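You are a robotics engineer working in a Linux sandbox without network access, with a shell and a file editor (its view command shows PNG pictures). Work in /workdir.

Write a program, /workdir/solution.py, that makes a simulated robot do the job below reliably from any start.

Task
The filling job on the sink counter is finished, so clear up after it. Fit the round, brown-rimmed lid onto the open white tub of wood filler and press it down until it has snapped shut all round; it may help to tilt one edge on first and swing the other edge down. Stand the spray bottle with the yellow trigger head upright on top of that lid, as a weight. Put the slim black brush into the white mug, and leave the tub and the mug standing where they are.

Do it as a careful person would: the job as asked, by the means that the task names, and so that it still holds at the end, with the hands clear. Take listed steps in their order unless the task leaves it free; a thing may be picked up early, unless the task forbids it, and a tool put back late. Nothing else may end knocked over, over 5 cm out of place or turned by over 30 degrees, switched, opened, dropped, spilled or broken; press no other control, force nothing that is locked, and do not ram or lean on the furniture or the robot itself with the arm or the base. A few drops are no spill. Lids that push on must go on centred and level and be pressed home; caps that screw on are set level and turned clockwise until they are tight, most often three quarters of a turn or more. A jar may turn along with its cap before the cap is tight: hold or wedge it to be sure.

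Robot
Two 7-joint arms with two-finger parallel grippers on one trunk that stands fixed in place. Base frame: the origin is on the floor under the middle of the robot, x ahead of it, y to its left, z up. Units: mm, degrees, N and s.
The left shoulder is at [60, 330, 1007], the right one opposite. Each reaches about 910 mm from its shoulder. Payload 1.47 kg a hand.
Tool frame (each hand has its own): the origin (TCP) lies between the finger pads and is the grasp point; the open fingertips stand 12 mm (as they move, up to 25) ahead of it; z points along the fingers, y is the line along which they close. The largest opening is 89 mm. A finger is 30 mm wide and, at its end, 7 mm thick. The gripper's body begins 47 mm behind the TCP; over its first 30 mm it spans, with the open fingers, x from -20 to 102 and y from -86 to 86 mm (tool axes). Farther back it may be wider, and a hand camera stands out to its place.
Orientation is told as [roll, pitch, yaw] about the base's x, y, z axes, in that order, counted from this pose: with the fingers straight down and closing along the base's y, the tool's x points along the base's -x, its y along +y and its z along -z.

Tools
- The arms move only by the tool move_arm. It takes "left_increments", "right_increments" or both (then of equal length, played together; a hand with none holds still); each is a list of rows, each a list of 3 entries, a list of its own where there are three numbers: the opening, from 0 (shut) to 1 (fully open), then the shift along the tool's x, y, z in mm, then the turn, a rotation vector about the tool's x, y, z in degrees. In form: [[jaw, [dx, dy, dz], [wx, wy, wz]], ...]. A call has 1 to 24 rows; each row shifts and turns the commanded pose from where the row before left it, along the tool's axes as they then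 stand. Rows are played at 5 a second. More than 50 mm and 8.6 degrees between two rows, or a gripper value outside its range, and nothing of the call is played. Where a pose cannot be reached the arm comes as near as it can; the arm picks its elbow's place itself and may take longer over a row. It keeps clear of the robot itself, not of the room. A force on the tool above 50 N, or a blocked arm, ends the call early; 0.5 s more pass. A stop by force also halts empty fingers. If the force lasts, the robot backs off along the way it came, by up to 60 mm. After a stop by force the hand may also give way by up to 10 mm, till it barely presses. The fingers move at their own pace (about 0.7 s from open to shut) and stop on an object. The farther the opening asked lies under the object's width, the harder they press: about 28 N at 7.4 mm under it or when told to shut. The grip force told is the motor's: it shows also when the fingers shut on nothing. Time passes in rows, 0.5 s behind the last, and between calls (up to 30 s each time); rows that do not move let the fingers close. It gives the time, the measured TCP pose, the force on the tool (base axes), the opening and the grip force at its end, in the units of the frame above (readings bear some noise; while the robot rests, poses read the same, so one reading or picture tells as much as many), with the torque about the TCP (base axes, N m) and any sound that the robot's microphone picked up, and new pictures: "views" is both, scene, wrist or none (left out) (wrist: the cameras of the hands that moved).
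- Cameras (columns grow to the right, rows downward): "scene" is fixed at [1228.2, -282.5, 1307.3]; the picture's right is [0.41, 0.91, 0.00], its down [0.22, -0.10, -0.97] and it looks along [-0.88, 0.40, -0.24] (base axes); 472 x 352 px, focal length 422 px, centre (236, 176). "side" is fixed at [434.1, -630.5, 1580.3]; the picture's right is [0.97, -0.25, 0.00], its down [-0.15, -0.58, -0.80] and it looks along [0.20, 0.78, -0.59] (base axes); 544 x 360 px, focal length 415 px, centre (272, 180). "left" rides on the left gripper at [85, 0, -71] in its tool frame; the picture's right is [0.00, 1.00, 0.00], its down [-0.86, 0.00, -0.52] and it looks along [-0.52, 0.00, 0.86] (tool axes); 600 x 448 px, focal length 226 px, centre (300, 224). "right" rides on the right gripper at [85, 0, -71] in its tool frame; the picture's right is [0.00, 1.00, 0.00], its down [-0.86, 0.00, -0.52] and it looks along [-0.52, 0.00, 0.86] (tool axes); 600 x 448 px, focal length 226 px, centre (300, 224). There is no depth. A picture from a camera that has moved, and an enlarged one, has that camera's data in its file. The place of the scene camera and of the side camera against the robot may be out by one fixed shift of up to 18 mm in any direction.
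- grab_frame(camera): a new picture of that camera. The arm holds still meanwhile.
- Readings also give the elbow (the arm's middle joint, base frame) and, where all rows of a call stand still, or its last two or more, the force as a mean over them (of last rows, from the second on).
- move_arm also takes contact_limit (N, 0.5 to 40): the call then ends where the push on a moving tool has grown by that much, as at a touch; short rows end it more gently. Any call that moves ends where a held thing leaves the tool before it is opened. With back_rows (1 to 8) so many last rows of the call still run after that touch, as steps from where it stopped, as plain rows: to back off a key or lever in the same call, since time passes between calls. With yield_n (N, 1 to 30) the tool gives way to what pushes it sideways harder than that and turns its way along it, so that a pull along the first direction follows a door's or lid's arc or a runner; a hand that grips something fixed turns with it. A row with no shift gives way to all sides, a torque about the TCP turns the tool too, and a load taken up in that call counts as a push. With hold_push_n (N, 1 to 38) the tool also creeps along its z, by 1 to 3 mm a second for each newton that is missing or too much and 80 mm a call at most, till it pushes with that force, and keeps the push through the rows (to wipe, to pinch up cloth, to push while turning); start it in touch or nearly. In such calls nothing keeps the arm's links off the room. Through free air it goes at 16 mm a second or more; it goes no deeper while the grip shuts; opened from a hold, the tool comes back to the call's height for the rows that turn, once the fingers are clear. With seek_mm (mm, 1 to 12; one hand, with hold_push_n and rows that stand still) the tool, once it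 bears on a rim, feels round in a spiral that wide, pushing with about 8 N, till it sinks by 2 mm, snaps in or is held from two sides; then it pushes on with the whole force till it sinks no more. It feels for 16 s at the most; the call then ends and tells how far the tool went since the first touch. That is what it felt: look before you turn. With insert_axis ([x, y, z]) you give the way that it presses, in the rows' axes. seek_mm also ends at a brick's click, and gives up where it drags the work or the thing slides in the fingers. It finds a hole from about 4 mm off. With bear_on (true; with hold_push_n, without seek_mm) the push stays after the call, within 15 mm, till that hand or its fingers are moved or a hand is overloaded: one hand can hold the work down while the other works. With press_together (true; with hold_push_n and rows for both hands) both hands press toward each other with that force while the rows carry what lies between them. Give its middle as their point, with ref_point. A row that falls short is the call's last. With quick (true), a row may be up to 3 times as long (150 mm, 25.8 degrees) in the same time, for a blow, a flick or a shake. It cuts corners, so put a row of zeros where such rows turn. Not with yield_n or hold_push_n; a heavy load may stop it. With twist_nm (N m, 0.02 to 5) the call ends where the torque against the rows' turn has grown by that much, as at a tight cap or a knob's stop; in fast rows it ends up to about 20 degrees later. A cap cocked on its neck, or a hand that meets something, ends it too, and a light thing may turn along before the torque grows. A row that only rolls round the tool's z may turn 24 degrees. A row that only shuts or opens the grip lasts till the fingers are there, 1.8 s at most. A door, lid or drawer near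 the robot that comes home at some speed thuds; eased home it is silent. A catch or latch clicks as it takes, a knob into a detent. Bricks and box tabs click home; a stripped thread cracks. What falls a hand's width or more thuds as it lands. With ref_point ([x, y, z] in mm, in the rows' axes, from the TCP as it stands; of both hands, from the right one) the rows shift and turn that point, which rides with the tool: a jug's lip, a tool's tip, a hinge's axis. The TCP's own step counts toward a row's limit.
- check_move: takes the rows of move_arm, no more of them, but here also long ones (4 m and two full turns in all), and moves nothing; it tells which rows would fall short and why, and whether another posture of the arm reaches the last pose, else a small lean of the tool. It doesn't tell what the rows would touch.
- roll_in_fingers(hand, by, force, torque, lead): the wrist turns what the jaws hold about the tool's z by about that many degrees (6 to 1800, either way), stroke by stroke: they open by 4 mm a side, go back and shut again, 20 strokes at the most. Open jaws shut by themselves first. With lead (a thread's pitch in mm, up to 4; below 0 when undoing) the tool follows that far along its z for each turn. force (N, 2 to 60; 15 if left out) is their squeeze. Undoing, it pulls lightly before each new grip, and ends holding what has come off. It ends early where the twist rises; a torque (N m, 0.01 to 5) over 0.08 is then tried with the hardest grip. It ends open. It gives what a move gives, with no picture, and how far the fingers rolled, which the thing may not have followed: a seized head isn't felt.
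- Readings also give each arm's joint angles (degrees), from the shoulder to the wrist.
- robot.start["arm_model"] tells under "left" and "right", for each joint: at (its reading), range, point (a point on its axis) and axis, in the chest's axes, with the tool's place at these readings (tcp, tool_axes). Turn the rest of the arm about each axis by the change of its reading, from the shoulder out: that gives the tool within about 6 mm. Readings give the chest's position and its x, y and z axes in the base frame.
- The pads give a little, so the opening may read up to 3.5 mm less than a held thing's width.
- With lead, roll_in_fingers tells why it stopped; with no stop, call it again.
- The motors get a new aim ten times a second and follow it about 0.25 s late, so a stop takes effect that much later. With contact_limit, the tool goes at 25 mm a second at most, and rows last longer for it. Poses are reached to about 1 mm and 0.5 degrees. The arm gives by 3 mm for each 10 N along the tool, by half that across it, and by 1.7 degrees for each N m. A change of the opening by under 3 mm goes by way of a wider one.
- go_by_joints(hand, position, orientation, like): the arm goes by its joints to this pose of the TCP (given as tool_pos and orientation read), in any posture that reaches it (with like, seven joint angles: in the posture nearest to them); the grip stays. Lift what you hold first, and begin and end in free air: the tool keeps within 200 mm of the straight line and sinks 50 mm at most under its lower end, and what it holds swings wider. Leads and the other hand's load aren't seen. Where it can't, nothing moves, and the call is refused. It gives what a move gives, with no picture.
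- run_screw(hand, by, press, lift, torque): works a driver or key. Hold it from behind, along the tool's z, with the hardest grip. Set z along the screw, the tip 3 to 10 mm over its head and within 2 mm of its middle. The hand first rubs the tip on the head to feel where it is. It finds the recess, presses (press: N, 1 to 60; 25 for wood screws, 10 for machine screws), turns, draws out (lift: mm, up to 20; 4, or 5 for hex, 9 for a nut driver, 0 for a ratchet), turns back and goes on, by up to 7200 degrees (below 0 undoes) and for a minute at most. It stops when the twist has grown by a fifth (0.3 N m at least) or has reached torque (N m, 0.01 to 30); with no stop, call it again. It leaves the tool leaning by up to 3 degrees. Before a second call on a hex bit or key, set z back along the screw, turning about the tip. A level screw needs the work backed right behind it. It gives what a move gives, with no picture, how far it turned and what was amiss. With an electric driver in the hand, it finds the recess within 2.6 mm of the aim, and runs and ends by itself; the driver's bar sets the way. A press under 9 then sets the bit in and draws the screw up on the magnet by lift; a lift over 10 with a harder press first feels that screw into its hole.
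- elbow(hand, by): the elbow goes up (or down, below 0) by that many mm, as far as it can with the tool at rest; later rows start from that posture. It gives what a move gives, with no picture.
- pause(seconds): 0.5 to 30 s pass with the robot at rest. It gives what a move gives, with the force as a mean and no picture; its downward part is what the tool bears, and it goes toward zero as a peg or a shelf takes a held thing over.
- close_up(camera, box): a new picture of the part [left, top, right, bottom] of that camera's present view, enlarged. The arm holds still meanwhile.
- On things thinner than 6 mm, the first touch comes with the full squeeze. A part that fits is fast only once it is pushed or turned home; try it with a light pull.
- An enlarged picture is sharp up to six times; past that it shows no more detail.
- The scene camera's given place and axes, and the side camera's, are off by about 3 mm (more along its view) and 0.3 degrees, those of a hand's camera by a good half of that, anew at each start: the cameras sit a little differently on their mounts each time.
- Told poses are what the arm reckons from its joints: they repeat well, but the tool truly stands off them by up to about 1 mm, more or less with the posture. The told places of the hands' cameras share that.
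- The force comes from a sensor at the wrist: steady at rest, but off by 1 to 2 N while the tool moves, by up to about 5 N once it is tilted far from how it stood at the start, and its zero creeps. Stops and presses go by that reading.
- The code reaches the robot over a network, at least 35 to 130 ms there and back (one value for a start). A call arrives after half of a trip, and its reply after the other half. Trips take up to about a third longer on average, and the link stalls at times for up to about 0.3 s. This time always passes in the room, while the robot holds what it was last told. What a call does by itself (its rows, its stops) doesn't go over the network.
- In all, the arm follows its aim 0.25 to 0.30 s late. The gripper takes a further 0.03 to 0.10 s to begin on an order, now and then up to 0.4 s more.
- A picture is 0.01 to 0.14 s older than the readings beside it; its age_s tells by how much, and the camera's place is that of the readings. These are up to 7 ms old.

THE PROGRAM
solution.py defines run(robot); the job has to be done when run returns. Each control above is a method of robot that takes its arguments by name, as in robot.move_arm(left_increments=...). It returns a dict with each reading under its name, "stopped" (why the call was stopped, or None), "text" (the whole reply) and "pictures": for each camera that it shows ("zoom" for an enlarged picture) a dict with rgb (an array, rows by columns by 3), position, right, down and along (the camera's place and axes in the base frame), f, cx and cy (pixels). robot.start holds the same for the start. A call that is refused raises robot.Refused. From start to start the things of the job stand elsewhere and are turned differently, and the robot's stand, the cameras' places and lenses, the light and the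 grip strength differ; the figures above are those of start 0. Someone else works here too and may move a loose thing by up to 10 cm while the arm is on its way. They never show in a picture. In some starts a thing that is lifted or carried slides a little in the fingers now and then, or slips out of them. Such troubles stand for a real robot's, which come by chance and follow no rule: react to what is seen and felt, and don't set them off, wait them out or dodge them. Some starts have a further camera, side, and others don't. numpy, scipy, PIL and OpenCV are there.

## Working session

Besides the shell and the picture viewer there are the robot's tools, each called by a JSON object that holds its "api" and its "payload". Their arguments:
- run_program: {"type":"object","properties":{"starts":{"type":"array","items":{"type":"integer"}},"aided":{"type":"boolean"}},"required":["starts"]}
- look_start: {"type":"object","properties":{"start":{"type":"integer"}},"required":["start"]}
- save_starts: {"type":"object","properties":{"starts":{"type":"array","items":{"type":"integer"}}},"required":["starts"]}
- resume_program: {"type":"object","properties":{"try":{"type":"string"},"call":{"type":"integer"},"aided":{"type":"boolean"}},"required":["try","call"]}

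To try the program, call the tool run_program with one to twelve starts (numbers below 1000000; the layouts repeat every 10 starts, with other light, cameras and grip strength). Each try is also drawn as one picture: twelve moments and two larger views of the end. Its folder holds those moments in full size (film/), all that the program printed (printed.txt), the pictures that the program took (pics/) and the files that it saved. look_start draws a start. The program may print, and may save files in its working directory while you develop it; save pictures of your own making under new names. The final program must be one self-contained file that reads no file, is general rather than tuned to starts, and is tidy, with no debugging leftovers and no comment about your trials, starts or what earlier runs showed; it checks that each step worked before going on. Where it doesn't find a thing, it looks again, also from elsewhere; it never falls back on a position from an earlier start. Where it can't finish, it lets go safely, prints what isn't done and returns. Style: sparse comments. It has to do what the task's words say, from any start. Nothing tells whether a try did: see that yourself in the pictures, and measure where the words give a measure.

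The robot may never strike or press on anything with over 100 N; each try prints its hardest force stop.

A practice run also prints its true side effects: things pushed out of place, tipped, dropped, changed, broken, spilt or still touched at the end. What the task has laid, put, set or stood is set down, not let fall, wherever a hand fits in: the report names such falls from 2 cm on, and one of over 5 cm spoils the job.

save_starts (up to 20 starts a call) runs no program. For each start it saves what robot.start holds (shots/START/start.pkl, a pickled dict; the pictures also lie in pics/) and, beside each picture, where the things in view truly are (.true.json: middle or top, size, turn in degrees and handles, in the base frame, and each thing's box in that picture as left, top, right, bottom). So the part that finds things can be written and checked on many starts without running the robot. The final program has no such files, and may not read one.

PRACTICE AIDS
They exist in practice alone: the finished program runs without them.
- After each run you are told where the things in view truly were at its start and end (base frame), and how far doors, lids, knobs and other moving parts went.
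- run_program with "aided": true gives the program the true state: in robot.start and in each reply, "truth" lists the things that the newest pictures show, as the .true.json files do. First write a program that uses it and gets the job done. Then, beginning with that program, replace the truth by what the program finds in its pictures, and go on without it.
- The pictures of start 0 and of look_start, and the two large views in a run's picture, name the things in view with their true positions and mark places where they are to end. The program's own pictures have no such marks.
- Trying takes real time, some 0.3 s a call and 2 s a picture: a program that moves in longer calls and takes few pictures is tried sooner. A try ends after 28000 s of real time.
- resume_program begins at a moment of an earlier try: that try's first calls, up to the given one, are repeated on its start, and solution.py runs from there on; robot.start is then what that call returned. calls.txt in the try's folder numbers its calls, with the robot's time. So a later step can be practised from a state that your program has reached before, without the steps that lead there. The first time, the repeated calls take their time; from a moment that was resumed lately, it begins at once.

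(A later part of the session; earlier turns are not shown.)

```bash
cd /workdir; cat src/a_geom.py src/b_room.py
```

```text
"""Clear up the sink counter: lid onto the tub, spray bottle onto the lid, brush into the mug."""
import functools
import itertools
import math
import re

import cv2
import numpy as np
from scipy import ndimage, optimize
from scipy.spatial.transform import Rotation

HANDS = ("right", "left")
UP = np.array([0.0, 0.0, 1.0])
TOOL_DOWN = np.diag([-1.0, 1.0, -1.0])
CAMERA_PLACE = np.array([85.0, 0.0, -71.0])
CAMERA_AXES = np.array([[0.0, 1.0, 0.0], [-0.856, 0.0, -0.517], [-0.517, 0.0, 0.856]])

# Sizes in mm; a pair is a circle's radius and height.
LID_R, LID_H, LABEL_R, LABEL_H = 57.6, 9.5, 42.3, 8.2
TUB_R, TUB_H = 55.0, 89.0
BAND, FILLER, LIP = ((49.0, 5.1), (49.0, 8.9)), (51.1, 59.4), (53.4, 89.4)
SHUT_H, SEATED_H = 92.0, 93.6  # the lid's top over the counter when snapped shut, and when it only sits on the tub
MUG_R, MUG_H, MUG_RIM, MUG_FOOT = 45.0, 80.0, (43.3, 78.0), (40.5, 2.1)
BOTTLE_R, BOTTLE_H, COLLAR = 42.0, 297.0, (16.3, 223.7, 242.0)
HEAD = ((11, 247), (-13, 247), (-26, 263), (-20, 278), (20, 295), (31, 295), (31, 283))
BRUSH_L, BRUSH_R, BRUSH_HEAD, BRISTLES = 145.0, 4.7, 38.0, 18.0
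PROP = 8.5  # how much higher the brush's middle lies when it stands on its bristles
MAX_OPENING = 89.0


class Failed(Exception):
    """A step did not work out."""


class Lost(Failed):
    """A thing was not found from any place."""


# ---------------------------------------------------------------- geometry

def unit(v):
    v = np.asarray(v, float)
    return v / np.linalg.norm(v, axis=-1, keepdims=True)


def length(v):
    return float(np.linalg.norm(v))


def at(xy, z):
    return np.array([xy[0], xy[1], z], float)


def heading(degrees):
    return np.array([math.cos(math.radians(degrees)), math.sin(math.radians(degrees)), 0.0])


def ring(middle, radius, count=12):
    return np.array([middle + heading(a) * radius for a in np.arange(count) * 360 / count])


def azimuth(v):
    return math.degrees(math.atan2(v[1], v[0]))


def turn(axis, degrees):
    return Rotation.from_rotvec(unit(axis) * math.radians(degrees)).as_matrix()


def tool_axes(z, x):
    z = unit(z)
    x = unit(x - z * np.dot(x, z))
    return np.stack([x, np.cross(z, x), z], 1)


def orientation(rot):
    """Roll, pitch and yaw of the tool, as the robot counts them."""
    m = rot @ TOOL_DOWN
    yaw = math.atan2(m[1, 0], m[0, 0])
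    m = turn(UP, -math.degrees(yaw)) @ m
    return np.degrees([math.atan2(-m[1, 2], m[1, 1]), math.atan2(-m[2, 0], m[0, 0]), yaw]).tolist()


def angle_between(ra, rb):
    return math.degrees(Rotation.from_matrix(ra.T @ rb).magnitude())


def between(a, b, step, degrees):
    """Poses on the straight way from pose a (left out) to pose b."""
    spin = Rotation.from_matrix(a[1].T @ b[1]).as_rotvec()
    n = max(1, math.ceil(length(b[0] - a[0]) / step), math.ceil(math.degrees(length(spin)) / degrees))
    return [(a[0] + (b[0] - a[0]) * i / n, a[1] @ Rotation.from_rotvec(spin * i / n).as_matrix())
            for i in range(1, n + 1)]


def tip_reach(opening):
    """How far the fingertips stand ahead of the TCP."""
    return float(np.interp(opening, [0, 22, 44, 67, 89], [24.8, 25.3, 23.9, 19.9, 12.7]))


def box_points(lo, hi, spacing):
    axes = [np.linspace(a, b, max(2, math.ceil((b - a) / spacing) + 1)) for a, b in zip(lo, hi)]
    grid = np.stack(np.meshgrid(*axes), -1).reshape(-1, 3)
    return grid[(np.isclose(grid, lo) | np.isclose(grid, hi)).any(1)]


@functools.lru_cache(None)
def hand_points(opening):
    """Points on the hand's body and on its fingers, in the tool frame."""
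    half, tip = opening / 2, tip_reach(opening)
    body = [box_points((-26, -54, -75), (30, 54, -42), 22), box_points((-34, -55, -150), (37, 55, -95), 36),
            box_points((-56, -20, -117), (-36, 20, -74), 45), box_points((76, -19, -98), (112, 19, -60), 20),
            [[55, 0, -110]]]
    fingers = []
    for side in (-1, 1):
        flip = np.array([1, side, 1])
        body.append(box_points((-7, half + 12, tip - 76), (7, 54 + 0.38 * opening, tip - 62), 25) * flip)
        body.append(box_points((-14, half, tip - 60), (14, half + 18, tip - 38), 30) * flip)
        fingers.append(box_points((-15, half, tip - 32), (15, half + 14, tip - 13), 20) * flip)
        fingers.append(box_points((-15, half, tip - 0.1), (15, half + 7, tip), 15)[::2] * flip)
    return np.vstack(body), np.vstack(fingers)


def hand_solids(opening):
    """The hand's convex parts, in the tool frame."""
    half, tip = opening / 2, tip_reach(opening)
    parts = [box_points((-28, -55, -70), (30, 55, -45), 200), box_points((-34, -55, -165), (37, 55, -70), 200),
             box_points((40, -19, -115), (112, 19, -66), 200)]
    for flip in ([1, 1, 1], [1, -1, 1]):
        parts.append(np.vstack([box_points((-16, half - 1, tip), (16, half + 8, tip + 1), 200),
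                                box_points((-16, half - 1, tip - 45), (16, half + 16, tip - 13), 200)]) * flip)
        parts.append(np.vstack([box_points((-16, half - 1, tip - 60), (16, half + 20, tip - 32), 200),
                                box_points((-9, 40, -75), (9, 58 + 0.38 * opening, tip - 60), 200)]) * flip)
    return parts


def spin_matrices(axis, angles):
    k = np.cross(np.eye(3), axis)
    return np.eye(3) + np.sin(angles)[:, None, None] * k + (1 - np.cos(angles))[:, None, None] * (k @ k)


class Chain:
    """Kinematics of one arm, for many postures at once (radians)."""

    RADII = np.array([68, 62, 62, 66, 58, 56, 54, 66, 42, 42, 46])

    def __init__(self, start, hand):
        model = start["arm_model"][hand]
        origin, axes = np.array(start["chest position"]), np.array(start["chest axes"])
        self.zero = np.radians(model["at"])
        self.low, self.high = np.radians(model["range"]).T
        self.points = origin + np.array(model["point"]) @ axes
        self.axes = unit(np.array(model["axis"]) @ axes)
        self.tcp = origin + np.array(model["tcp"]) @ axes
        self.tool = Rotation.from_matrix((np.array(model["tool_axes"]) @ axes).T).as_matrix()
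        self.shoulder = self.points[0]
        self.low[3] = math.radians(35)  # the arm is stretched a little below this

    def seeds(self, random, count):
        middle, spread = np.radians([[0, 10, 0, 90, 0, 45, 0], [90, 45, 70, 30, 160, 100, 160]])
        return middle + spread * random.uniform(-1, 1, (count, 7))

    def forward(self, q):
        rot, shift = np.broadcast_to(np.eye(3), (len(q), 3, 3)), np.zeros((len(q), 3))
        points, axes = [], []
        for i in range(7):
            points.append(rot @ self.points[i] + shift)
            axes.append(rot @ self.axes[i])
            rot = rot @ spin_matrices(self.axes[i], q[:, i] - self.zero[i])
            shift = points[-1] - rot @ self.points[i]
        return rot @ self.tcp + shift, rot @ self.tool, np.stack(points, 1), np.stack(axes, 1)

    def solve(self, q, pos, rot, steps):
        """Least joint motion from the postures q to the poses; gives postures and which got there."""
        for step in range(steps + 1):
            tcp, tool, points, axes = self.forward(q)
            error = np.hstack([(pos - tcp) / 300, Rotation.from_matrix(rot @ tool.transpose(0, 2, 1)).as_rotvec()])
            size = np.linalg.norm(error, axis=1)
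            if step == steps or size.max() < 0.001:
                return q, size < 0.006
            jac = np.concatenate([np.cross(axes, tcp[:, None] - points) / 300, axes], 2)
            error *= np.minimum(1, 0.5 / np.maximum(size, 1e-9))[:, None]
            gain = np.linalg.solve(jac.transpose(0, 2, 1) @ jac + 0.002 * np.eye(6), error[..., None])
            q = np.clip(q + (jac @ gain)[..., 0], self.low + 0.03, self.high - 0.03)

    def slack(self, q):
        return np.degrees(np.minimum(q - self.low, self.high - q).min(-1))

    def balls(self, q):
        """Centres of balls (RADII) that cover the links, and the tool's poses."""
        tcp, tool, points, axes = self.forward(q)
        shoulder, upper, elbow, wrist = points[:, 1], points[:, 2], points[:, 3], points[:, 5]
        bend = wrist + axes[:, 4] * np.sum((elbow - wrist) * axes[:, 4], 1, keepdims=True)
        centres = [shoulder, shoulder * 0.6 + upper * 0.4, shoulder * 0.25 + upper * 0.75, elbow]
        centres += [bend + (wrist - bend) * t for t in (0.2, 0.47, 0.74, 1.0)]
        centres += [tcp - tool[:, :, 2] * back for back in (175, 210, 250)]
        return np.stack(centres, 1), tcp, tool


class Counter:
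    """The sink counter; u runs along the wall and v towards it, from the corner of the slanting front edge."""

    EDGE = heading(125.2)
    INWARD = heading(35.2)
    EDGE_LENGTH, LEFT_END, SINK_U, SINK_V, WALL_V = 615.0, -355.0, 85.0, 33.0, 578.0

    def __init__(self, corner, degrees):
        self.corner, self.degrees = np.array(corner, float), degrees
        self.top = self.corner[2]
        self.axes = turn(UP, degrees)
        self.edge, self.inward = self.axes @ self.EDGE, self.axes @ self.INWARD

    def local(self, points):
        return (points - self.corner) @ self.axes

    def inset(self, points):
        """How far inside the front edge."""
        return (points - self.corner) @ self.inward

    def margin(self, points):
        """How far inside the outline of the flat top."""
        u, v, _ = np.moveaxis(self.local(points), -1, 0)
        return np.min([self.inset(points), v, u - self.LEFT_END, self.SINK_U - u, self.WALL_V - v], 0)

    def top_distance(self, points):
        u, v, h = np.moveaxis(self.local(points), -1, 0)
        outside = np.max([-self.inset(points) - 6 * (h < -4), -v - 6, self.LEFT_END - u], 0)
        return np.minimum(corner_distance(outside, h), corner_distance(np.maximum(self.SINK_U - u, -v), h - 9))

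    def wall_distance(self, points):
        u, v, h = np.moveaxis(self.local(points), -1, 0)
        jamb = corner_distance(u - self.LEFT_END - 20, self.WALL_V - 35 - v)
        tap = corner_distance(np.maximum(270 - u, 320 - v), h - 170)
        return np.min([self.WALL_V - v, jamb, tap], 0)


def corner_distance(a, b):
    """Signed distance from the region where both a and b are negative."""
    return np.hypot(np.maximum(a, 0), np.maximum(b, 0)) + np.minimum(np.maximum(a, b), 0)


class Room:
    """The counter and the things on it, each by the middle of its foot."""

    SHAPES = {"lid": [(LID_R, 0, LID_H)], "tub": [(TUB_R, 0, TUB_H)], "mug": [(MUG_R, 0, MUG_H)],
              "bottle": [(BOTTLE_R, 0, 150), (28, 150, 222), (42, 222, BOTTLE_H)]}

    def __init__(self):
        self.counter = None
        self.things, self.cameras = {}, []
        self.brush_axis = self.handle = None  # the ways that the brush's head and the mug's handle point
        self.trigger = np.zeros(3)  # and the bottle's trigger
        self.upturned = False  # whether the lid lies on its face
        self.low_side = None  # where it hangs over, if it lies askew on the tub
        self.sound = None  # what was last heard of the lid: a snap as it shuts, a pop as it comes off
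        self.variety = 0  # how much worse than the best a way may be, once the same mishap has come again

    def set_top(self, top):
        """Put the counter, and the things with it, at this height."""
        rise = UP * (top - self.counter.top)
        self.counter.corner, self.counter.top = self.counter.corner + rise, top
        for name in self.things:
            self.things[name] = self.things[name] + rise

    def solids(self, skip):
        """Convex sets of points that cover the standing things."""
        return [np.vstack([ring(foot + UP * h, r) for h in heights]) for name, foot in self.things.items()
                if name not in skip for r, *heights in self.SHAPES.get(name, [])]

    def thing_distance(self, name, points):
        offset = points - self.things[name]
        if name == "brush":
            along = np.clip(offset @ self.brush_axis, -BRUSH_L / 2, BRUSH_L / 2)
            return np.linalg.norm(offset - along[..., None] * self.brush_axis, axis=-1) - 2 * BRUSH_R
        parts = [(offset, *shape) for shape in self.SHAPES[name]]
        if name == "mug":
            parts.append((offset, 76, 0, 72) if self.handle is None else (offset - self.handle * 56, 22, 0, 72))
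        return np.min([corner_distance(np.hypot(p[..., 0], p[..., 1]) - r, np.maximum(low - p[..., 2], p[..., 2] - high))
                       for p, r, low, high in parts], 0)

    def distance(self, points, skip=()):
        x, y, z = np.moveaxis(points, -1, 0)
        mast, base = np.hypot(x + 115, y) - 40, corner_distance(x - 170, z - 750)
        head = corner_distance(np.hypot(x + 85, np.maximum(np.abs(y) - 60, 0)) - 80, np.abs(z - 1545) - 70)
        found = [mast, base, head, corner_distance(np.hypot(x - 60, np.abs(y) - 330) - 65, z - 980)]
        if self.counter and "wall" not in skip:
            found.append(self.counter.wall_distance(points))
        if self.counter and "counter" not in skip:
            found.append(self.counter.top_distance(points))
        found += [self.thing_distance(name, points) for name in self.things if name not in skip]
        return np.min(found, 0)
```

```bash
cd /workdir; cat src/d_motion.py src/e_ways.py
```

```text
# ---------------------------------------------------------------- motion

class Stop:
    """A pose on a way, with the opening, the load and the things it may touch on the way to it."""

    def __init__(self, pos, rot, opening, touch=(), load=None):
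        self.pose, self.opening, self.touch, self.load = (pos, rot), opening, tuple(touch), load


class Load:
    """A held thing, as points in the tool frame."""

    def __init__(self, name, points, pose):
        self.name, self.points = name, (points - pose[0]) @ pose[1]


class Way:
    """One way to do a step: its stops, a cost, and whatever the step wants to keep with it."""

    elbow_out = False  # whether the elbow should leave the middle to the other arm

    def __init__(self, arm, stops, cost=0.0, **notes):
        self.arm, self.stops, self.cost, self.posture = arm, stops, cost, None
        self.__dict__.update(notes)


class Arm:
    def __init__(self, robot, room, hand):
        self.robot, self.room, self.hand = robot, room, hand
        self.chain = Chain(robot.start, hand)
        self.other = self.load = self.held_width = None
        self.random = np.random.default_rng(0)
        self.read(robot.start)
        self.aim, self.asked = (self.pos, self.rot), min(self.opening, MAX_OPENING)

    def read(self, reply):
        self.reply = reply
        for sound in re.findall(r"\b(snap|pop)\b", reply["text"].partition("heard:")[2].partition("\n")[0]):
            self.room.sound = sound
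        self.pos = np.array(reply[self.hand + "_tool_pos"], float)
        self.rot = Rotation.from_euler("xyz", reply[self.hand + "_orientation"], degrees=True).as_matrix() @ TOOL_DOWN
        self.force = np.array(reply[self.hand + "_ft_force"], float)
        self.moment = np.array(reply[self.hand + "_moment"], float) * 1000
        self.opening = reply[self.hand + "_opening"]
        self.posture = np.radians(reply[self.hand + "_joint angles"])
        return reply

    # Clearance

    def bulk(self):
        """Balls that cover this arm, its hand and its load as they stand."""
        centres = self.chain.balls(self.posture[None])[0][0]
        housing = centres[:2] + self.chain.forward(self.posture[None])[3][0, 1] * 60
        extra = np.array([[0, 0, -115], [0, 0, -65], [0, 0, 0], [92, 0, -78]])
        radii = [50, 45, 70, 60 + 0.35 * self.opening, 28 + 0.4 * self.opening, 32]
        if self.load:
            extra = np.vstack([extra, self.load.points[::3]])
            radii += [20] * len(self.load.points[::3])
        return np.vstack([centres, housing, self.pos + extra @ self.rot.T]), np.concatenate([Chain.RADII, radii])

    def solids(self):
        """Convex sets of points that cover the arm and its hand."""
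        ball = unit(box_points((-1, -1, -1), (1, 1, 1), 1))
        balls = [centre + ball * radius for centre, radius in zip(self.chain.balls(self.posture[None])[0][0], Chain.RADII)]
        links = [np.vstack(balls[i:i + 2]) for i in (0, 1, 2, 3, 4, 5, 6, 8, 9)]
        return links + [self.pos + part @ self.rot.T for part in hand_solids(self.opening)]

    def other_distance(self, points):
        centres, radii = self.other.bulk()
        flat = points.reshape(-1, 3)
        squares = (flat ** 2).sum(1)[:, None] - 2 * flat @ centres.T + (centres ** 2).sum(1)
        return (np.sqrt(np.maximum(squares, 0)) - radii).min(1).reshape(points.shape[:-1]) - 10

    def hand_clearance(self, pos, rot, opening, touch=(), load=None):
        held = (load.name,) if load else ()
        body, fingers = hand_points(round(opening))
        parts = [(body, held), (fingers, touch + held)] + ([(load.points, touch + held)] if load else [])
        least = np.full(len(pos), np.inf)
        for points, skip in parts:
            placed = pos[:, None] + points @ rot.transpose(0, 2, 1)
            least = np.minimum(least, self.room.distance(placed, skip).min(1))
            least = np.minimum(least, self.other_distance(placed[:, ::3]).min(1))
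        return least

    def link_clearance(self, q, load=None):
        centres, tcp, tool = self.chain.balls(q)
        outer, radii = centres[:, 3:], Chain.RADII[3:]
        skip = (load.name,) if load else ()
        least = (np.minimum(self.room.distance(outer, skip), self.other_distance(outer)) - radii).min(1)
        hand = tcp[:, None] + np.array([[0, 0, -250], [0, 0, -100], [0, 0, -10], [92, 0, -78]]) @ tool.transpose(0, 2, 1)
        gaps = np.linalg.norm(hand[:, :, None] - centres[:, None, :4], axis=3) - Chain.RADII[:4]
        least = np.minimum(least, (gaps - np.array([60, 70, 50, 35])[:, None]).min((1, 2)))
        fold = np.linalg.norm(hand[:, 1:, None] - centres[:, None, 4:6], axis=3) - Chain.RADII[4:6]
        return np.minimum(least, (fold - np.array([62, 50, 35])[:, None]).min((1, 2)))

    def clearance(self, q):
        """Room around the whole arm as it is now equipped, in these postures."""
        tcp, tool = self.chain.forward(q)[:2]
        return np.minimum(self.link_clearance(q, self.load) + 15,
                          self.hand_clearance(tcp, tool, max(self.asked, self.opening), (), self.load))

    # Planning

    def trace(self, stops):
        """The poses along the stops, and the hand's least clearance on them."""
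        poses, least = [], np.inf
        for before, stop in zip([None] + stops, stops):
            part = between(before.pose, stop.pose, 30, 10) if before else [stop.pose]
            pos, rot = (np.array(column) for column in zip(*part))
            least = min(least, self.hand_clearance(pos, rot, stop.opening, stop.touch, stop.load).min())
            poses += part
        return poses, least

    def rate(self, ways, from_here):
        """Give each way its best first posture and a worth; -inf where the arm cannot follow it."""
        seeds = self.posture[None] if from_here else np.vstack([self.posture, self.chain.seeds(self.random, 11)])
        owner = np.repeat(np.arange(len(ways)), len(seeds))
        longest = max(len(way.poses) for way in ways)
        padded = [way.poses + way.poses[-1:] * (longest - len(way.poses)) for way in ways]
        pos = np.array([[pose[0] for pose in poses] for poses in padded])
        rot = np.array([[pose[1] for pose in poses] for poses in padded])
        q, fine = self.chain.solve(np.tile(seeds, (len(ways), 1)), pos[owner, 0], rot[owner, 0], 30)
        first, room, slack = q, np.full(len(q), 40.0), np.full(len(q), 25.0)
        held = next((stop.load for stop in ways[0].stops if stop.load), None)
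        for i in range(longest):
            q, first, owner, room, slack = (a[fine] for a in (q, first, owner, room, slack))
            if not len(q):
                break
            before = q
            q, fine = self.chain.solve(q, pos[owner, i], rot[owner, i], 5)
            room, slack = np.minimum(room, self.link_clearance(q, held)), np.minimum(slack, self.chain.slack(q))
            fine &= (room > 0) & (slack > 2) & (np.abs(q - before).max(1) < 0.6)
        for way in ways:
            way.worth = -np.inf
        for i in np.nonzero(fine[:len(q)])[0]:
            way = ways[owner[i]]
            worth = way.merit + 0.5 * room[i] + 0.8 * slack[i] - 1.5 * length(first[i] - self.posture)
            if way.elbow_out:
                worth -= 0.08 * max(0, abs(self.chain.shoulder[1]) + 60 - abs(self.chain.forward(first[i:i + 1])[2][0, 3, 1]))
            if worth > way.worth:
                way.worth, way.posture = worth, first[i]

    def route(self, goal):
        """Postures to pass on a free way to the goal, or None."""
        start = self.posture
        near = np.minimum(self.clearance(np.array([start, goal])) - 3, 30)

        def free(path):
            q = np.vstack([np.linspace(a, b, math.ceil(np.abs(b - a).max() / 0.06) + 1) for a, b in zip(path, path[1:])])
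            need = np.minimum(near[0] + 40 * np.abs(q - start).max(1), near[1] + 40 * np.abs(q - goal).max(1))
            need = np.minimum(need, 30)
            return all((self.clearance(q[part]) >= need[part]).all() for part in (slice(None, None, 6), slice(None)))

        def backed(q):
            tcp, tool = self.chain.forward(np.tile(q, (24, 1)))[:2]
            shift = self.random.uniform(0, 1, (24, 3)) * [160, 220, 150]
            home = unit(at(self.chain.shoulder - tcp[0], 0))
            tcp = tcp - tool[:, :, 2] * shift[:, :1] + UP * shift[:, 1:2] + home * shift[:, 2:]
            moved, fine = self.chain.solve(np.tile(q, (24, 1)), tcp, tool, 12)
            return [p for p in moved[fine] if free([q, p])] + [q]

        if free([start, goal]):
            return [goal]
        outs, ins = backed(start), backed(goal)
        for spread in (0.0, 0.3, 0.6, 1.0):
            paths = []
            for _ in range(60):
                a, b = outs[self.random.integers(len(outs))], ins[self.random.integers(len(ins))]
                via = np.clip((a + b) / 2 + self.random.normal(0, spread, 7), self.chain.low + 0.1, self.chain.high - 0.1)
                paths.append([start, a, via, b, goal] if spread else [start, a, b, goal])
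            for path in sorted(paths, key=lambda path: np.linalg.norm(np.diff(path, axis=0), axis=1).sum()):
                if free(path):
                    return path[1:]
        return None

    # Acting

    def hops(self, path):
        """Postures along the path, so close that the robot goes straight between them; it does not if a link sinks far."""
        for a, b in zip([self.posture] + path, path):
            tcp, _, joints, _ = self.chain.forward(np.linspace(a, b, 13))
            sinking = np.minimum(np.diff(tcp[:, 2]), 0)[:, None] - np.diff(joints[:, 3:, 2], axis=0)
            yield from np.linspace(a, b, math.ceil(max(np.abs(b - a).max() / 0.9, 12 * sinking.max() / 48)) + 1)[1:]

    def hop(self, posture):
        """Go straight to a posture nearby; tells whether the links have come where they should."""
        tcp, tool = self.chain.forward(np.linspace(self.posture, posture, 8)[1:])[:2]
        try:
            reply = self.read(self.robot.go_by_joints(hand=self.hand, position=tcp[-1].tolist(),
                                                      orientation=orientation(tool[-1]), like=np.degrees(posture).tolist()))
        except self.robot.Refused:
            self.move(*zip(tcp, tool))  # rows may come nearer to the other arm
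        else:
            self.aim = (tcp[-1], tool[-1])
            self.check_hold()
            if reply["stopped"] or length(self.pos - tcp[-1]) > 5:
                self.aim = (self.pos, self.rot)
                raise Failed(f"the {self.hand} arm was stopped on its way")
        return np.ptp(self.chain.balls(np.array([self.posture, posture]))[0], axis=0).max() < 40

    def travel(self, goal, pose):
        """Go to the pose in the posture goal, planning anew if the arm strays; tells whether a free way leads there."""
        path = self.route(goal)
        if not path:
            return False
        for attempt in itertools.count():
            kept = all(self.hop(posture) for posture in self.hops(path))
            if kept or length(self.pos - pose[0]) < 5 and np.abs(self.posture - goal).max() < 0.7:
                break
            path = attempt < 2 and self.route(goal)
            if not path:
                raise Failed(f"the {self.hand} arm strays from its way")
        if length(self.aim[0] - pose[0]) > 0.7 or angle_between(self.aim[1], pose[1]) > 0.3:
            self.move(pose)
        return True

    def play(self, poses, step, degrees, **options):
        """Send the hand along the poses; tells whether it went all the way."""
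        way = []
        for pose in poses:
            way += between(way[-1] if way else self.aim, pose, step, degrees)
        for i in range(0, len(way), 24):
            part = [self.aim] + way[i:i + 24]
            rows = [[self.asked / MAX_OPENING, (a[1].T @ (b[0] - a[0])).tolist(),
                     Rotation.from_matrix(a[1].T @ b[1]).as_rotvec(degrees=True).tolist()] for a, b in zip(part, part[1:])]
            reply = self.read(self.robot.move_arm(**{self.hand + "_increments": rows}, **options))
            self.check_hold()
            if reply["stopped"] or "out of reach" in reply["text"] or length(self.pos - part[-1][0]) > 40:
                self.aim = (self.pos, self.rot)
                return False
            self.aim = part[-1]
        return True

    def move(self, *poses, step=30, degrees=7):
        if not self.play(poses, step, degrees):
            raise Failed(f"the {self.hand} hand did not get there ({self.reply['stopped'] or 'out of reach'})")

    def shift(self, by, step=30):
        self.move((self.aim[0] + by, self.aim[1]), step=step)

    def feel(self, by, limit=2.0, step=1.5):
        """Shift until something is met; tells whether it was."""
        start, rot = self.aim
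        if self.play([(start + by, rot)], step, 5, contact_limit=limit):
            return False
        if not self.reply["stopped"]:
            raise Failed(f"the {self.hand} hand is at the end of its reach")
        self.aim = (start + unit(by) * (unit(by) @ (self.pos - start)), rot)
        return True

    def grip(self, opening):
        self.asked = float(opening)
        self.play([self.aim], 1, 1)
        return self.opening

    def take(self, load, least, most, put_back):
        """Shut the fingers on a thing of about this width; put_back() is to undo that after a mishap."""
        before, tare = self.asked, self.weigh()
        if not least < self.grip(0) < most:
            self.grip(before)
            self.shift(-self.aim[1][:, 2] * 45, step=10)
            raise Failed(f"the fingers did not close on the {load.name}")
        load.put_back, load.tare = put_back, tare
        self.load, self.held_width = load, self.opening

    def check_hold(self):
        if self.load and self.opening < self.held_width * 0.4:
            name, self.load, self.aim = self.load.name, None, (self.pos, self.rot)
            self.play([(self.pos + UP * 25 - self.rot[:, 2] * 25, self.rot)], 12, 5)
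            raise Failed(f"the {name} slipped out of the fingers")

    def release(self, opening):
        self.load = None
        self.grip(opening)

    def weigh(self):
        """The steady force and moment on the tool, in its own axes."""
        self.read(self.robot.pause(seconds=0.6))
        self.check_hold()
        return np.array([self.force, self.moment]) @ self.rot


def best_ways(ways, need=6.0, from_here=False, enough=6):
    """The ways that are free and within reach, best first; the poorer ones are left out once there are enough."""
    for way in ways:
        way.poses, clearance = way.arm.trace(way.stops)
        cost = way.cost + way.arm.room.variety * way.arm.random.random()
        way.merit = min(clearance, 25) * 1.5 - cost if clearance >= need else -np.inf
    ways = sorted((way for way in ways if way.merit > -np.inf), key=lambda way: -way.merit)
    good = []
    for i in range(0, len(ways), 60):
        for arm in {way.arm.hand: way.arm for way in ways[i:i + 60]}.values():
            arm.rate([way for way in ways[i:i + 60] if way.arm is arm], from_here)
        good += [way for way in ways[i:i + 60] if way.worth > -np.inf]
        if len(good) >= enough and max(way.worth for way in good) > ways[i:i + 60][-1].merit + 28:
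            break
    return sorted(good, key=lambda way: -way.worth)


def begin(ways, what, need=6.0, least=-np.inf):
    """Take the best way that can be got to, and go to its first stop."""
    for way in [way for way in best_ways(ways, need)[:8] if way.worth > least]:
        arm, first = way.arm, way.stops[0]
        if not arm.load and first.opening < arm.asked - 1:
            arm.grip(first.opening)
        if arm.travel(way.posture, first.pose):
            if not arm.load and first.opening > arm.asked + 1:
                arm.grip(first.opening)
            return way
    raise Failed(f"no free way to {what}")


# ---------------------------------------------------------------- ways to do the steps

LID_INSET = 18.0  # how far the lid's middle stays on the counter while its rim overhangs
PINCH = np.array([0.0, 0.0, LID_R + 25 - 20])  # the lid's middle in the hand that pinches its rim
CARRY, HOVER = 120.0, 55.0  # the lid's height over the tub on the way there, and while the two are lined up
HOOKED = 12.0  # the lid's tilt on the tub when the fingers let go
STEEPEST = 42.0  # the most that the lid may droop in the fingers and still be hooked on
NECK_H, NECK_WIDTH, NECK_AHEAD = 184.0, 49.0, 10.0
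BOTTLE_GAP = 85.0  # the carried bottle's height over the lid; it may slide this far before its head catches
CENTRED = 16.0  # the bottle's foot is wholly on the lid within this of its middle
BRUSH_GAP = 26.0
BRUSH_GRIPS = ((1, 136, 0), (1, 118, 4), (-1, BRUSH_L - BRUSH_HEAD - 4, 15))  # the head goes in first where it can


def facing(arm, point):
    """The level direction from the arm's shoulder to the point."""
    return unit(at(point - arm.chain.shoulder, 0))


def tip_offset(rot, opening=0.0):
    """From a spot on a level surface to the TCP, when the fingertips stand on it."""
    reach = tip_reach(opening)
    corners = np.array([[x, y * (opening / 2 + 7), reach] for x in (-15, 15) for y in (-1, 1)]) @ rot.T
    return -corners[corners[:, 2] < corners[:, 2].min() + 2].mean(0) * [1, 1, 0] - UP * corners[:, 2].min()


def camera_pose(eye, target, roll=0.0):
    """The tool pose that puts its camera at eye, with the target in the free part of the picture."""
    along = unit(target - eye)
    right = turn(along, roll) @ unit(np.cross(UP, along))
    along = turn(right, -12) @ along
    rot = np.array([right, np.cross(along, right), along]).T @ CAMERA_AXES
    rot = Rotation.from_matrix(rot).as_matrix()
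    return eye - rot @ CAMERA_PLACE, rot


def fingertip_ways(arms, spots, touch, lift=45.0):
    """Ways to come down on the first spot with shut fingers and pass over the others."""
    ways = []
    for arm, lean, yaw in itertools.product(arms, (0, 15, 30), range(-90, 91, 30)):
        out = facing(arm, spots[0])
        rot = turn(np.cross(UP, out), -lean) @ turn(UP, azimuth(out) + yaw) @ TOOL_DOWN
        offset = tip_offset(rot)
        stops = [Stop(spots[0] + offset + UP * lift, rot, 0)] + [Stop(spot + offset, rot, 0, touch) for spot in spots]
        stops.append(Stop(spots[-1] + offset + UP * lift, rot, 0, touch))
        ways.append(Way(arm, stops, 0.3 * lean + 0.03 * abs(yaw), offset=offset))
    return ways


def hooked_pose(tub, rot, middle, droop, tilt, over, high):
    """The hand's pose with the lid tilted and its far edge at the tub's far rim.

    middle is where the lid's middle would be in the tool frame without its droop about the pinched rim.
    """
    ahead, across = rot[:, 2], np.cross(UP, rot[:, 2])
    rim = tub + ahead * (TUB_R + over) + UP * (TUB_H + high) - turn(across, tilt) @ ahead * (TUB_R + LID_R)
    tipped = turn(across, max(tilt - droop, 0))
    return rim - tipped @ (rot @ middle - ahead * LID_R), tipped @ rot


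def lid_ways(arms, room, lid):
    """Ways to pinch the overhanging rim of a lid at this place, roll it over if it is upturned, and hook it on the tub."""
    counter, tub, ways = room.counter, room.things["tub"], []
    rolls = ((90, 180), (-90, 180)) if room.upturned else ((0,),)
    for arm, side, slant, swing, roll in itertools.product(arms, (-1, 1), range(-28, 29, 7), (0, -25, 25), rolls):
        ahead = turn(UP, slant) @ counter.inward
        rot = tool_axes(ahead, np.cross(UP, ahead) * side)
        pos = lid + UP * (LID_H / 2 + 0.5) - rot @ PINCH
        load = Load("lid", np.vstack([ring(lid, LID_R), ring(lid + UP * LID_H, LID_R)]), (pos, rot))
        end = turn(UP, swing) @ turn(ahead, roll[-1]) @ rot
        above = hooked_pose(tub, end, PINCH, 0, 0, 0, CARRY)
        high = at(pos + counter.inward * 50, above[0][2])
        stops = [Stop(pos - ahead * 50, rot, 30, ["lid"]), Stop(pos, rot, 30, ["lid"]),
                 Stop(pos + UP * 25, rot, 10, ["counter"], load),
                 *[Stop(high, turn(ahead, angle) @ rot, 10, (), load) for angle in dict.fromkeys((0, *roll))],
                 Stop(*above, 10, (), load), Stop(*hooked_pose(tub, end, PINCH, 0, 20, 12, 0), 10, ["tub"], load),
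                 Stop(*hooked_pose(tub, end, PINCH, 0, HOOKED, -55, 12), 17, ["tub", "lid"])]
        hidden = max(0, min(unit(tub + UP * (TUB_H + CARRY) - eye) @ end[:, 2] for eye in room.cameras) - 0.8)
        ways.append(Way(arm, stops, 0.15 * abs(slant) + 0.1 * abs(swing) + 200 * hidden, back=(pos, turn(ahead, roll[-1]) @ rot)))
    return ways


def nudge_ways(arms, lid, out, far):
    """Ways to push the lid's rim so far in from the side out, with the flank of the shut fingers."""
    ways = []
    for arm, lean, roll, side in itertools.product(arms, (0, 15, 30, 45), range(-30, 31, 15), (1, -1)):
        rot = turn(out, roll) @ turn(np.cross(UP, out), -lean) @ tool_axes(-UP, out * side)
        pos = lid + UP * 4 + out * (LID_R + lean / 15) + rot @ [15 * side, 0, -15]
        stops = [Stop(pos + out * 12 + UP * 45, rot, 0), Stop(pos + out * 12, rot, 0, ["lid", "tub"]),
                 Stop(pos - out * far, rot, 0, ["lid", "tub"])]
        ways.append(Way(arm, stops, 0.5 * lean + 0.1 * abs(roll)))
    return ways


def bottle_ways(arms, room, goal):
    """Ways to take the bottle by its neck, best with its head across the fingers, and stand it on the goal."""
    foot, ways = room.things["bottle"], []
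    points = np.vstack([ring(foot + UP * h, BOTTLE_R, 8) for h in (0, 75, 150, 260)])
    aside = max(np.vstack([ring(np.zeros(3), 12), ring(np.zeros(3), 30)]), key=lambda by: min(
        room.distance(points + by + UP * 15, ("bottle", "counter")).min(), 20) - 0.05 * length(foot + by - goal) - 0.2 * length(by))
    for arm, slant, dip, swing in itertools.product(arms, range(-60, 61, 15), (0, 15), range(-60, 61, 20)):
        level = turn(UP, slant) @ facing(arm, foot)
        ahead = turn(np.cross(UP, level), dip) @ level
        rot = tool_axes(ahead, UP)
        pos = foot + UP * NECK_H - ahead * NECK_AHEAD
        load = Load("bottle", points, (pos, rot))
        spin = turn(UP, azimuth(facing(arm, goal)) + swing - azimuth(level))
        end, high = goal + spin @ (pos - foot), max(goal[2] - foot[2], 0) + BOTTLE_GAP
        top = pos + UP * high + aside
        top -= level * np.clip(length(top - ahead * 250 - arm.chain.shoulder) - 570, 0, 60)  # so the arm is not stretched
        stops = [Stop(pos - level * 85, rot, 76), Stop(pos, rot, 76, ["bottle"]),
                 Stop(pos + UP * 15 + aside, rot, 48, ["counter", "wall", "lid", "tub", "mug", "brush"], load),
                 Stop(pos + UP * min(high, 100) + aside, rot, 48, (), load), Stop(top, rot, 48, (), load),
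                 Stop(end + UP * BOTTLE_GAP, spin @ rot, 48, (), load), Stop(end, spin @ rot, 48, ["lid", "tub"], load),
                 Stop(end - spin @ level * 85, spin @ rot, 76, ["bottle"])]
        ways.append(Way(arm, stops, 0.1 * dip + 0.06 * angle_between(spin, np.eye(3)) + 25 * (level @ room.trigger) ** 4))
    return ways


def brush_grip(room, end, grip, lean, roll, side):
    """The pose that pinches the brush no farther than grip mm from the end that goes in first."""
    axis = room.brush_axis * end
    rot = turn(axis, roll) @ turn(np.cross(UP, axis), -lean) @ tool_axes(-UP, axis * side)
    spot = at(room.things["brush"] + axis * (BRUSH_L / 2 - grip + 10 * math.tan(math.radians(lean))), room.counter.top + 1)
    corner = np.array([-15 * side, 0, tip_reach(BRUSH_GAP)])
    return spot + UP * (BRUSH_GAP / 2 + 7) * abs(rot[2, 1]) - rot @ corner, rot


def brush_load(room, end, pose):
    """The brush in the hand; its first point is the end that goes in first."""
    return Load("brush", room.things["brush"] + np.linspace(0.5, -0.5, 7)[:, None] * room.brush_axis * end * BRUSH_L, pose)


def brush_pick_ways(arms, room):
    """Ways to pinch the brush and lift it; a grip is the end that goes first, how far from it, and a cost."""
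    ways = []
    for arm, (end, grip, cost), lean, roll, side in itertools.product(arms, BRUSH_GRIPS, range(0, 61, 15), (-6, 0, 6), (1, -1)):
        pos, rot = brush_grip(room, end, grip, lean, roll, side)
        load = brush_load(room, end, (pos, rot))
        back = unit(UP - rot[:, 2])
        stops = [Stop(pos + back * 55, rot, BRUSH_GAP), Stop(pos, rot, BRUSH_GAP, ["brush", "counter"]),
                 Stop(pos + back * 25, rot, 10, ["counter", "mug", "tub", "wall"], load)]
        cost += 0.15 * abs(lean - 15) + 2 * abs(roll)
        ways.append(Way(arm, stops, cost, grip=(end, grip, lean, roll, side), load=load))
    return ways


def brush_touch_ways(arms, room):
    """Ways to set the shut fingertips on the brush, best with their edge across it."""
    axis, ways = unit(at(room.brush_axis, 0)), []
    leans = [(0, 0), *itertools.product((15, 30, 45), (0, 90, 180, 270))]
    for arm, along, (lean, bearing), yaw in itertools.product(arms, (-60, -35, 0, 30, 55), leans, (0, 90, 180, 270)):
        level = turn(UP, bearing) @ axis
        rot = turn(np.cross(UP, level), -lean) @ tool_axes(-UP, turn(UP, yaw) @ level)
        pos = room.things["brush"] + room.brush_axis * along + UP * BRUSH_R + tip_offset(rot)
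        stops = [Stop(pos + UP * 45, rot, 0), Stop(pos, rot, 0, ["brush", "counter"])]
        cost = 0.15 * lean + 0.1 * abs(along + 10) + 12 * (bearing % 180 > 0) + 10 * arm.random.random()
        ways.append(Way(arm, stops, cost, offset=tip_offset(rot)))
    return ways


def brush_drag_ways(room, touch):
    """Ways to make the touch a little behind the brush's ridge and drag it into the open."""
    (pos, rot), across, ways = touch.stops[1].pose, unit(np.cross(UP, room.brush_axis)), []
    points = room.things["brush"] + np.linspace(-0.5, 0.5, 7)[:, None] * room.brush_axis * BRUSH_L
    for far, bearing in itertools.product((50, 90, 130), range(0, 360, 30)):
        by = heading(azimuth(room.brush_axis) + bearing) * far
        gaps = room.distance(np.linspace(points, points + by, 12), ("brush", "counter")).min(1)
        free = min(gaps[-1], 2 * room.counter.margin(points + by).min(), 90)
        onward = room.thing_distance("tub", np.linspace(points[3] + by, room.things["mug"], 9)).min()
        if free > 20 and gaps.min() > min(gaps[0], 10) - 3:
            first = pos - across * 6 * (across @ unit(by))
            stops = [Stop(first + shift, rot, 0, ["brush", "counter"]) for shift in (UP * 45, 0, by, by + UP * 45)]
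            ways.append(Way(touch.arm, stops, 0.05 * far - 0.5 * (free + min(onward, 60)), by=by, offset=touch.offset))
    return ways


def brush_drop_ways(arm, mug, load):
    """Ways to lower the held brush aslant until its end is on the mug's floor."""
    tip, axis, ways = load.points[0], unit(load.points[0] - load.points[-1]), []
    for bearing, roll in itertools.product(range(0, 360, 30), range(0, 360, 45)):
        level = heading(bearing)
        slanted = turn(np.cross(UP, level), 66) @ level
        rot = tool_axes(slanted, turn(slanted, roll) @ -level) @ tool_axes(axis, UP).T
        if rot[2, 2] > 0.1 or rot[:, 2] @ facing(arm, mug) < -0.3:
            continue
        pos = mug + level * 14 + UP * 7 - rot @ tip
        stops = [Stop(pos + UP * (MUG_H + 25) - level * 20, rot, 10, (), load), Stop(pos, rot, 10, ["mug", "counter"], load),
                 Stop(pos - rot[:, 2] * 45 + UP * 15, rot, 22, ["mug", "brush"])]
        ways.append(Way(arm, stops, 0.04 * min(roll, 360 - roll)))
    return ways


def brush_carry_ways(arm, mug, load, lead):
    """Ways to go on from the stops in lead straight to the mug, with the brush over the counter, and into it."""
    (pos, rot), tip, ways = lead[-1].pose, load.points[0], []
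    away = at(pos + rot @ tip - mug, 0)
    beside = mug + away * min(1, 85 / length(away)) + UP * (MUG_H + 22)
    rise = Stop(pos + UP * max(0, mug[2] + (70 if length(away) > 90 else MUG_H + 10) - (pos + rot @ tip)[2]), rot, 10, ["mug"], load)
    for way in brush_drop_ways(arm, mug, load):
        turns = [rot] + [pose[1] for pose in between((pos, rot), (pos, way.stops[0].pose[1]), 1, 10)]
        for via in (turns[len(turns) // 2], turns[-1]):
            ways.append(Way(arm, lead + [rise, Stop(beside - via @ tip, via, 10, (), load)] + way.stops, way.cost + 0.8 * len(turns)))
    return ways


def watch_ways(arm, target, distances=(150, 220, 290), heights=(380, 450)):
    """Places near the arm's shoulder from which its camera sees the target, and above it between the open fingers."""
    out, ways = facing(arm, target), []
    aside = np.cross(UP, out) * (1 if arm.hand == "left" else -1)
    for reach, wide, high in itertools.product(distances, (-140, -70, 0, 70), heights):
        eye = at(arm.chain.shoulder + out * reach + aside * wide, target[2] + high)
        ways.append(Way(arm, [Stop(*camera_pose(eye, target), MAX_OPENING)], -0.08 * wide + 0.02 * reach, elbow_out=True))
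    return ways


def glance_ways(arm, bearing):
    """Ways to turn the hand about where it is, so that its camera looks down along the bearing."""
    eye, ways = arm.pos + arm.rot @ CAMERA_PLACE, []
    for short, roll, rise in itertools.product((0, 0.25, 0.5), (0, -20, 20), (0, 50)):
        place = at(eye, max(eye[2], arm.chain.shoulder[2] + 320 + rise))
        pose = camera_pose(place, place + heading(bearing * (1 - short)) - UP * 0.85, roll)
        ways.append(Way(arm, [Stop(arm.pos, arm.rot, arm.asked), Stop(*pose, arm.asked)], 60 * short + 0.3 * abs(roll)))
    return ways
```

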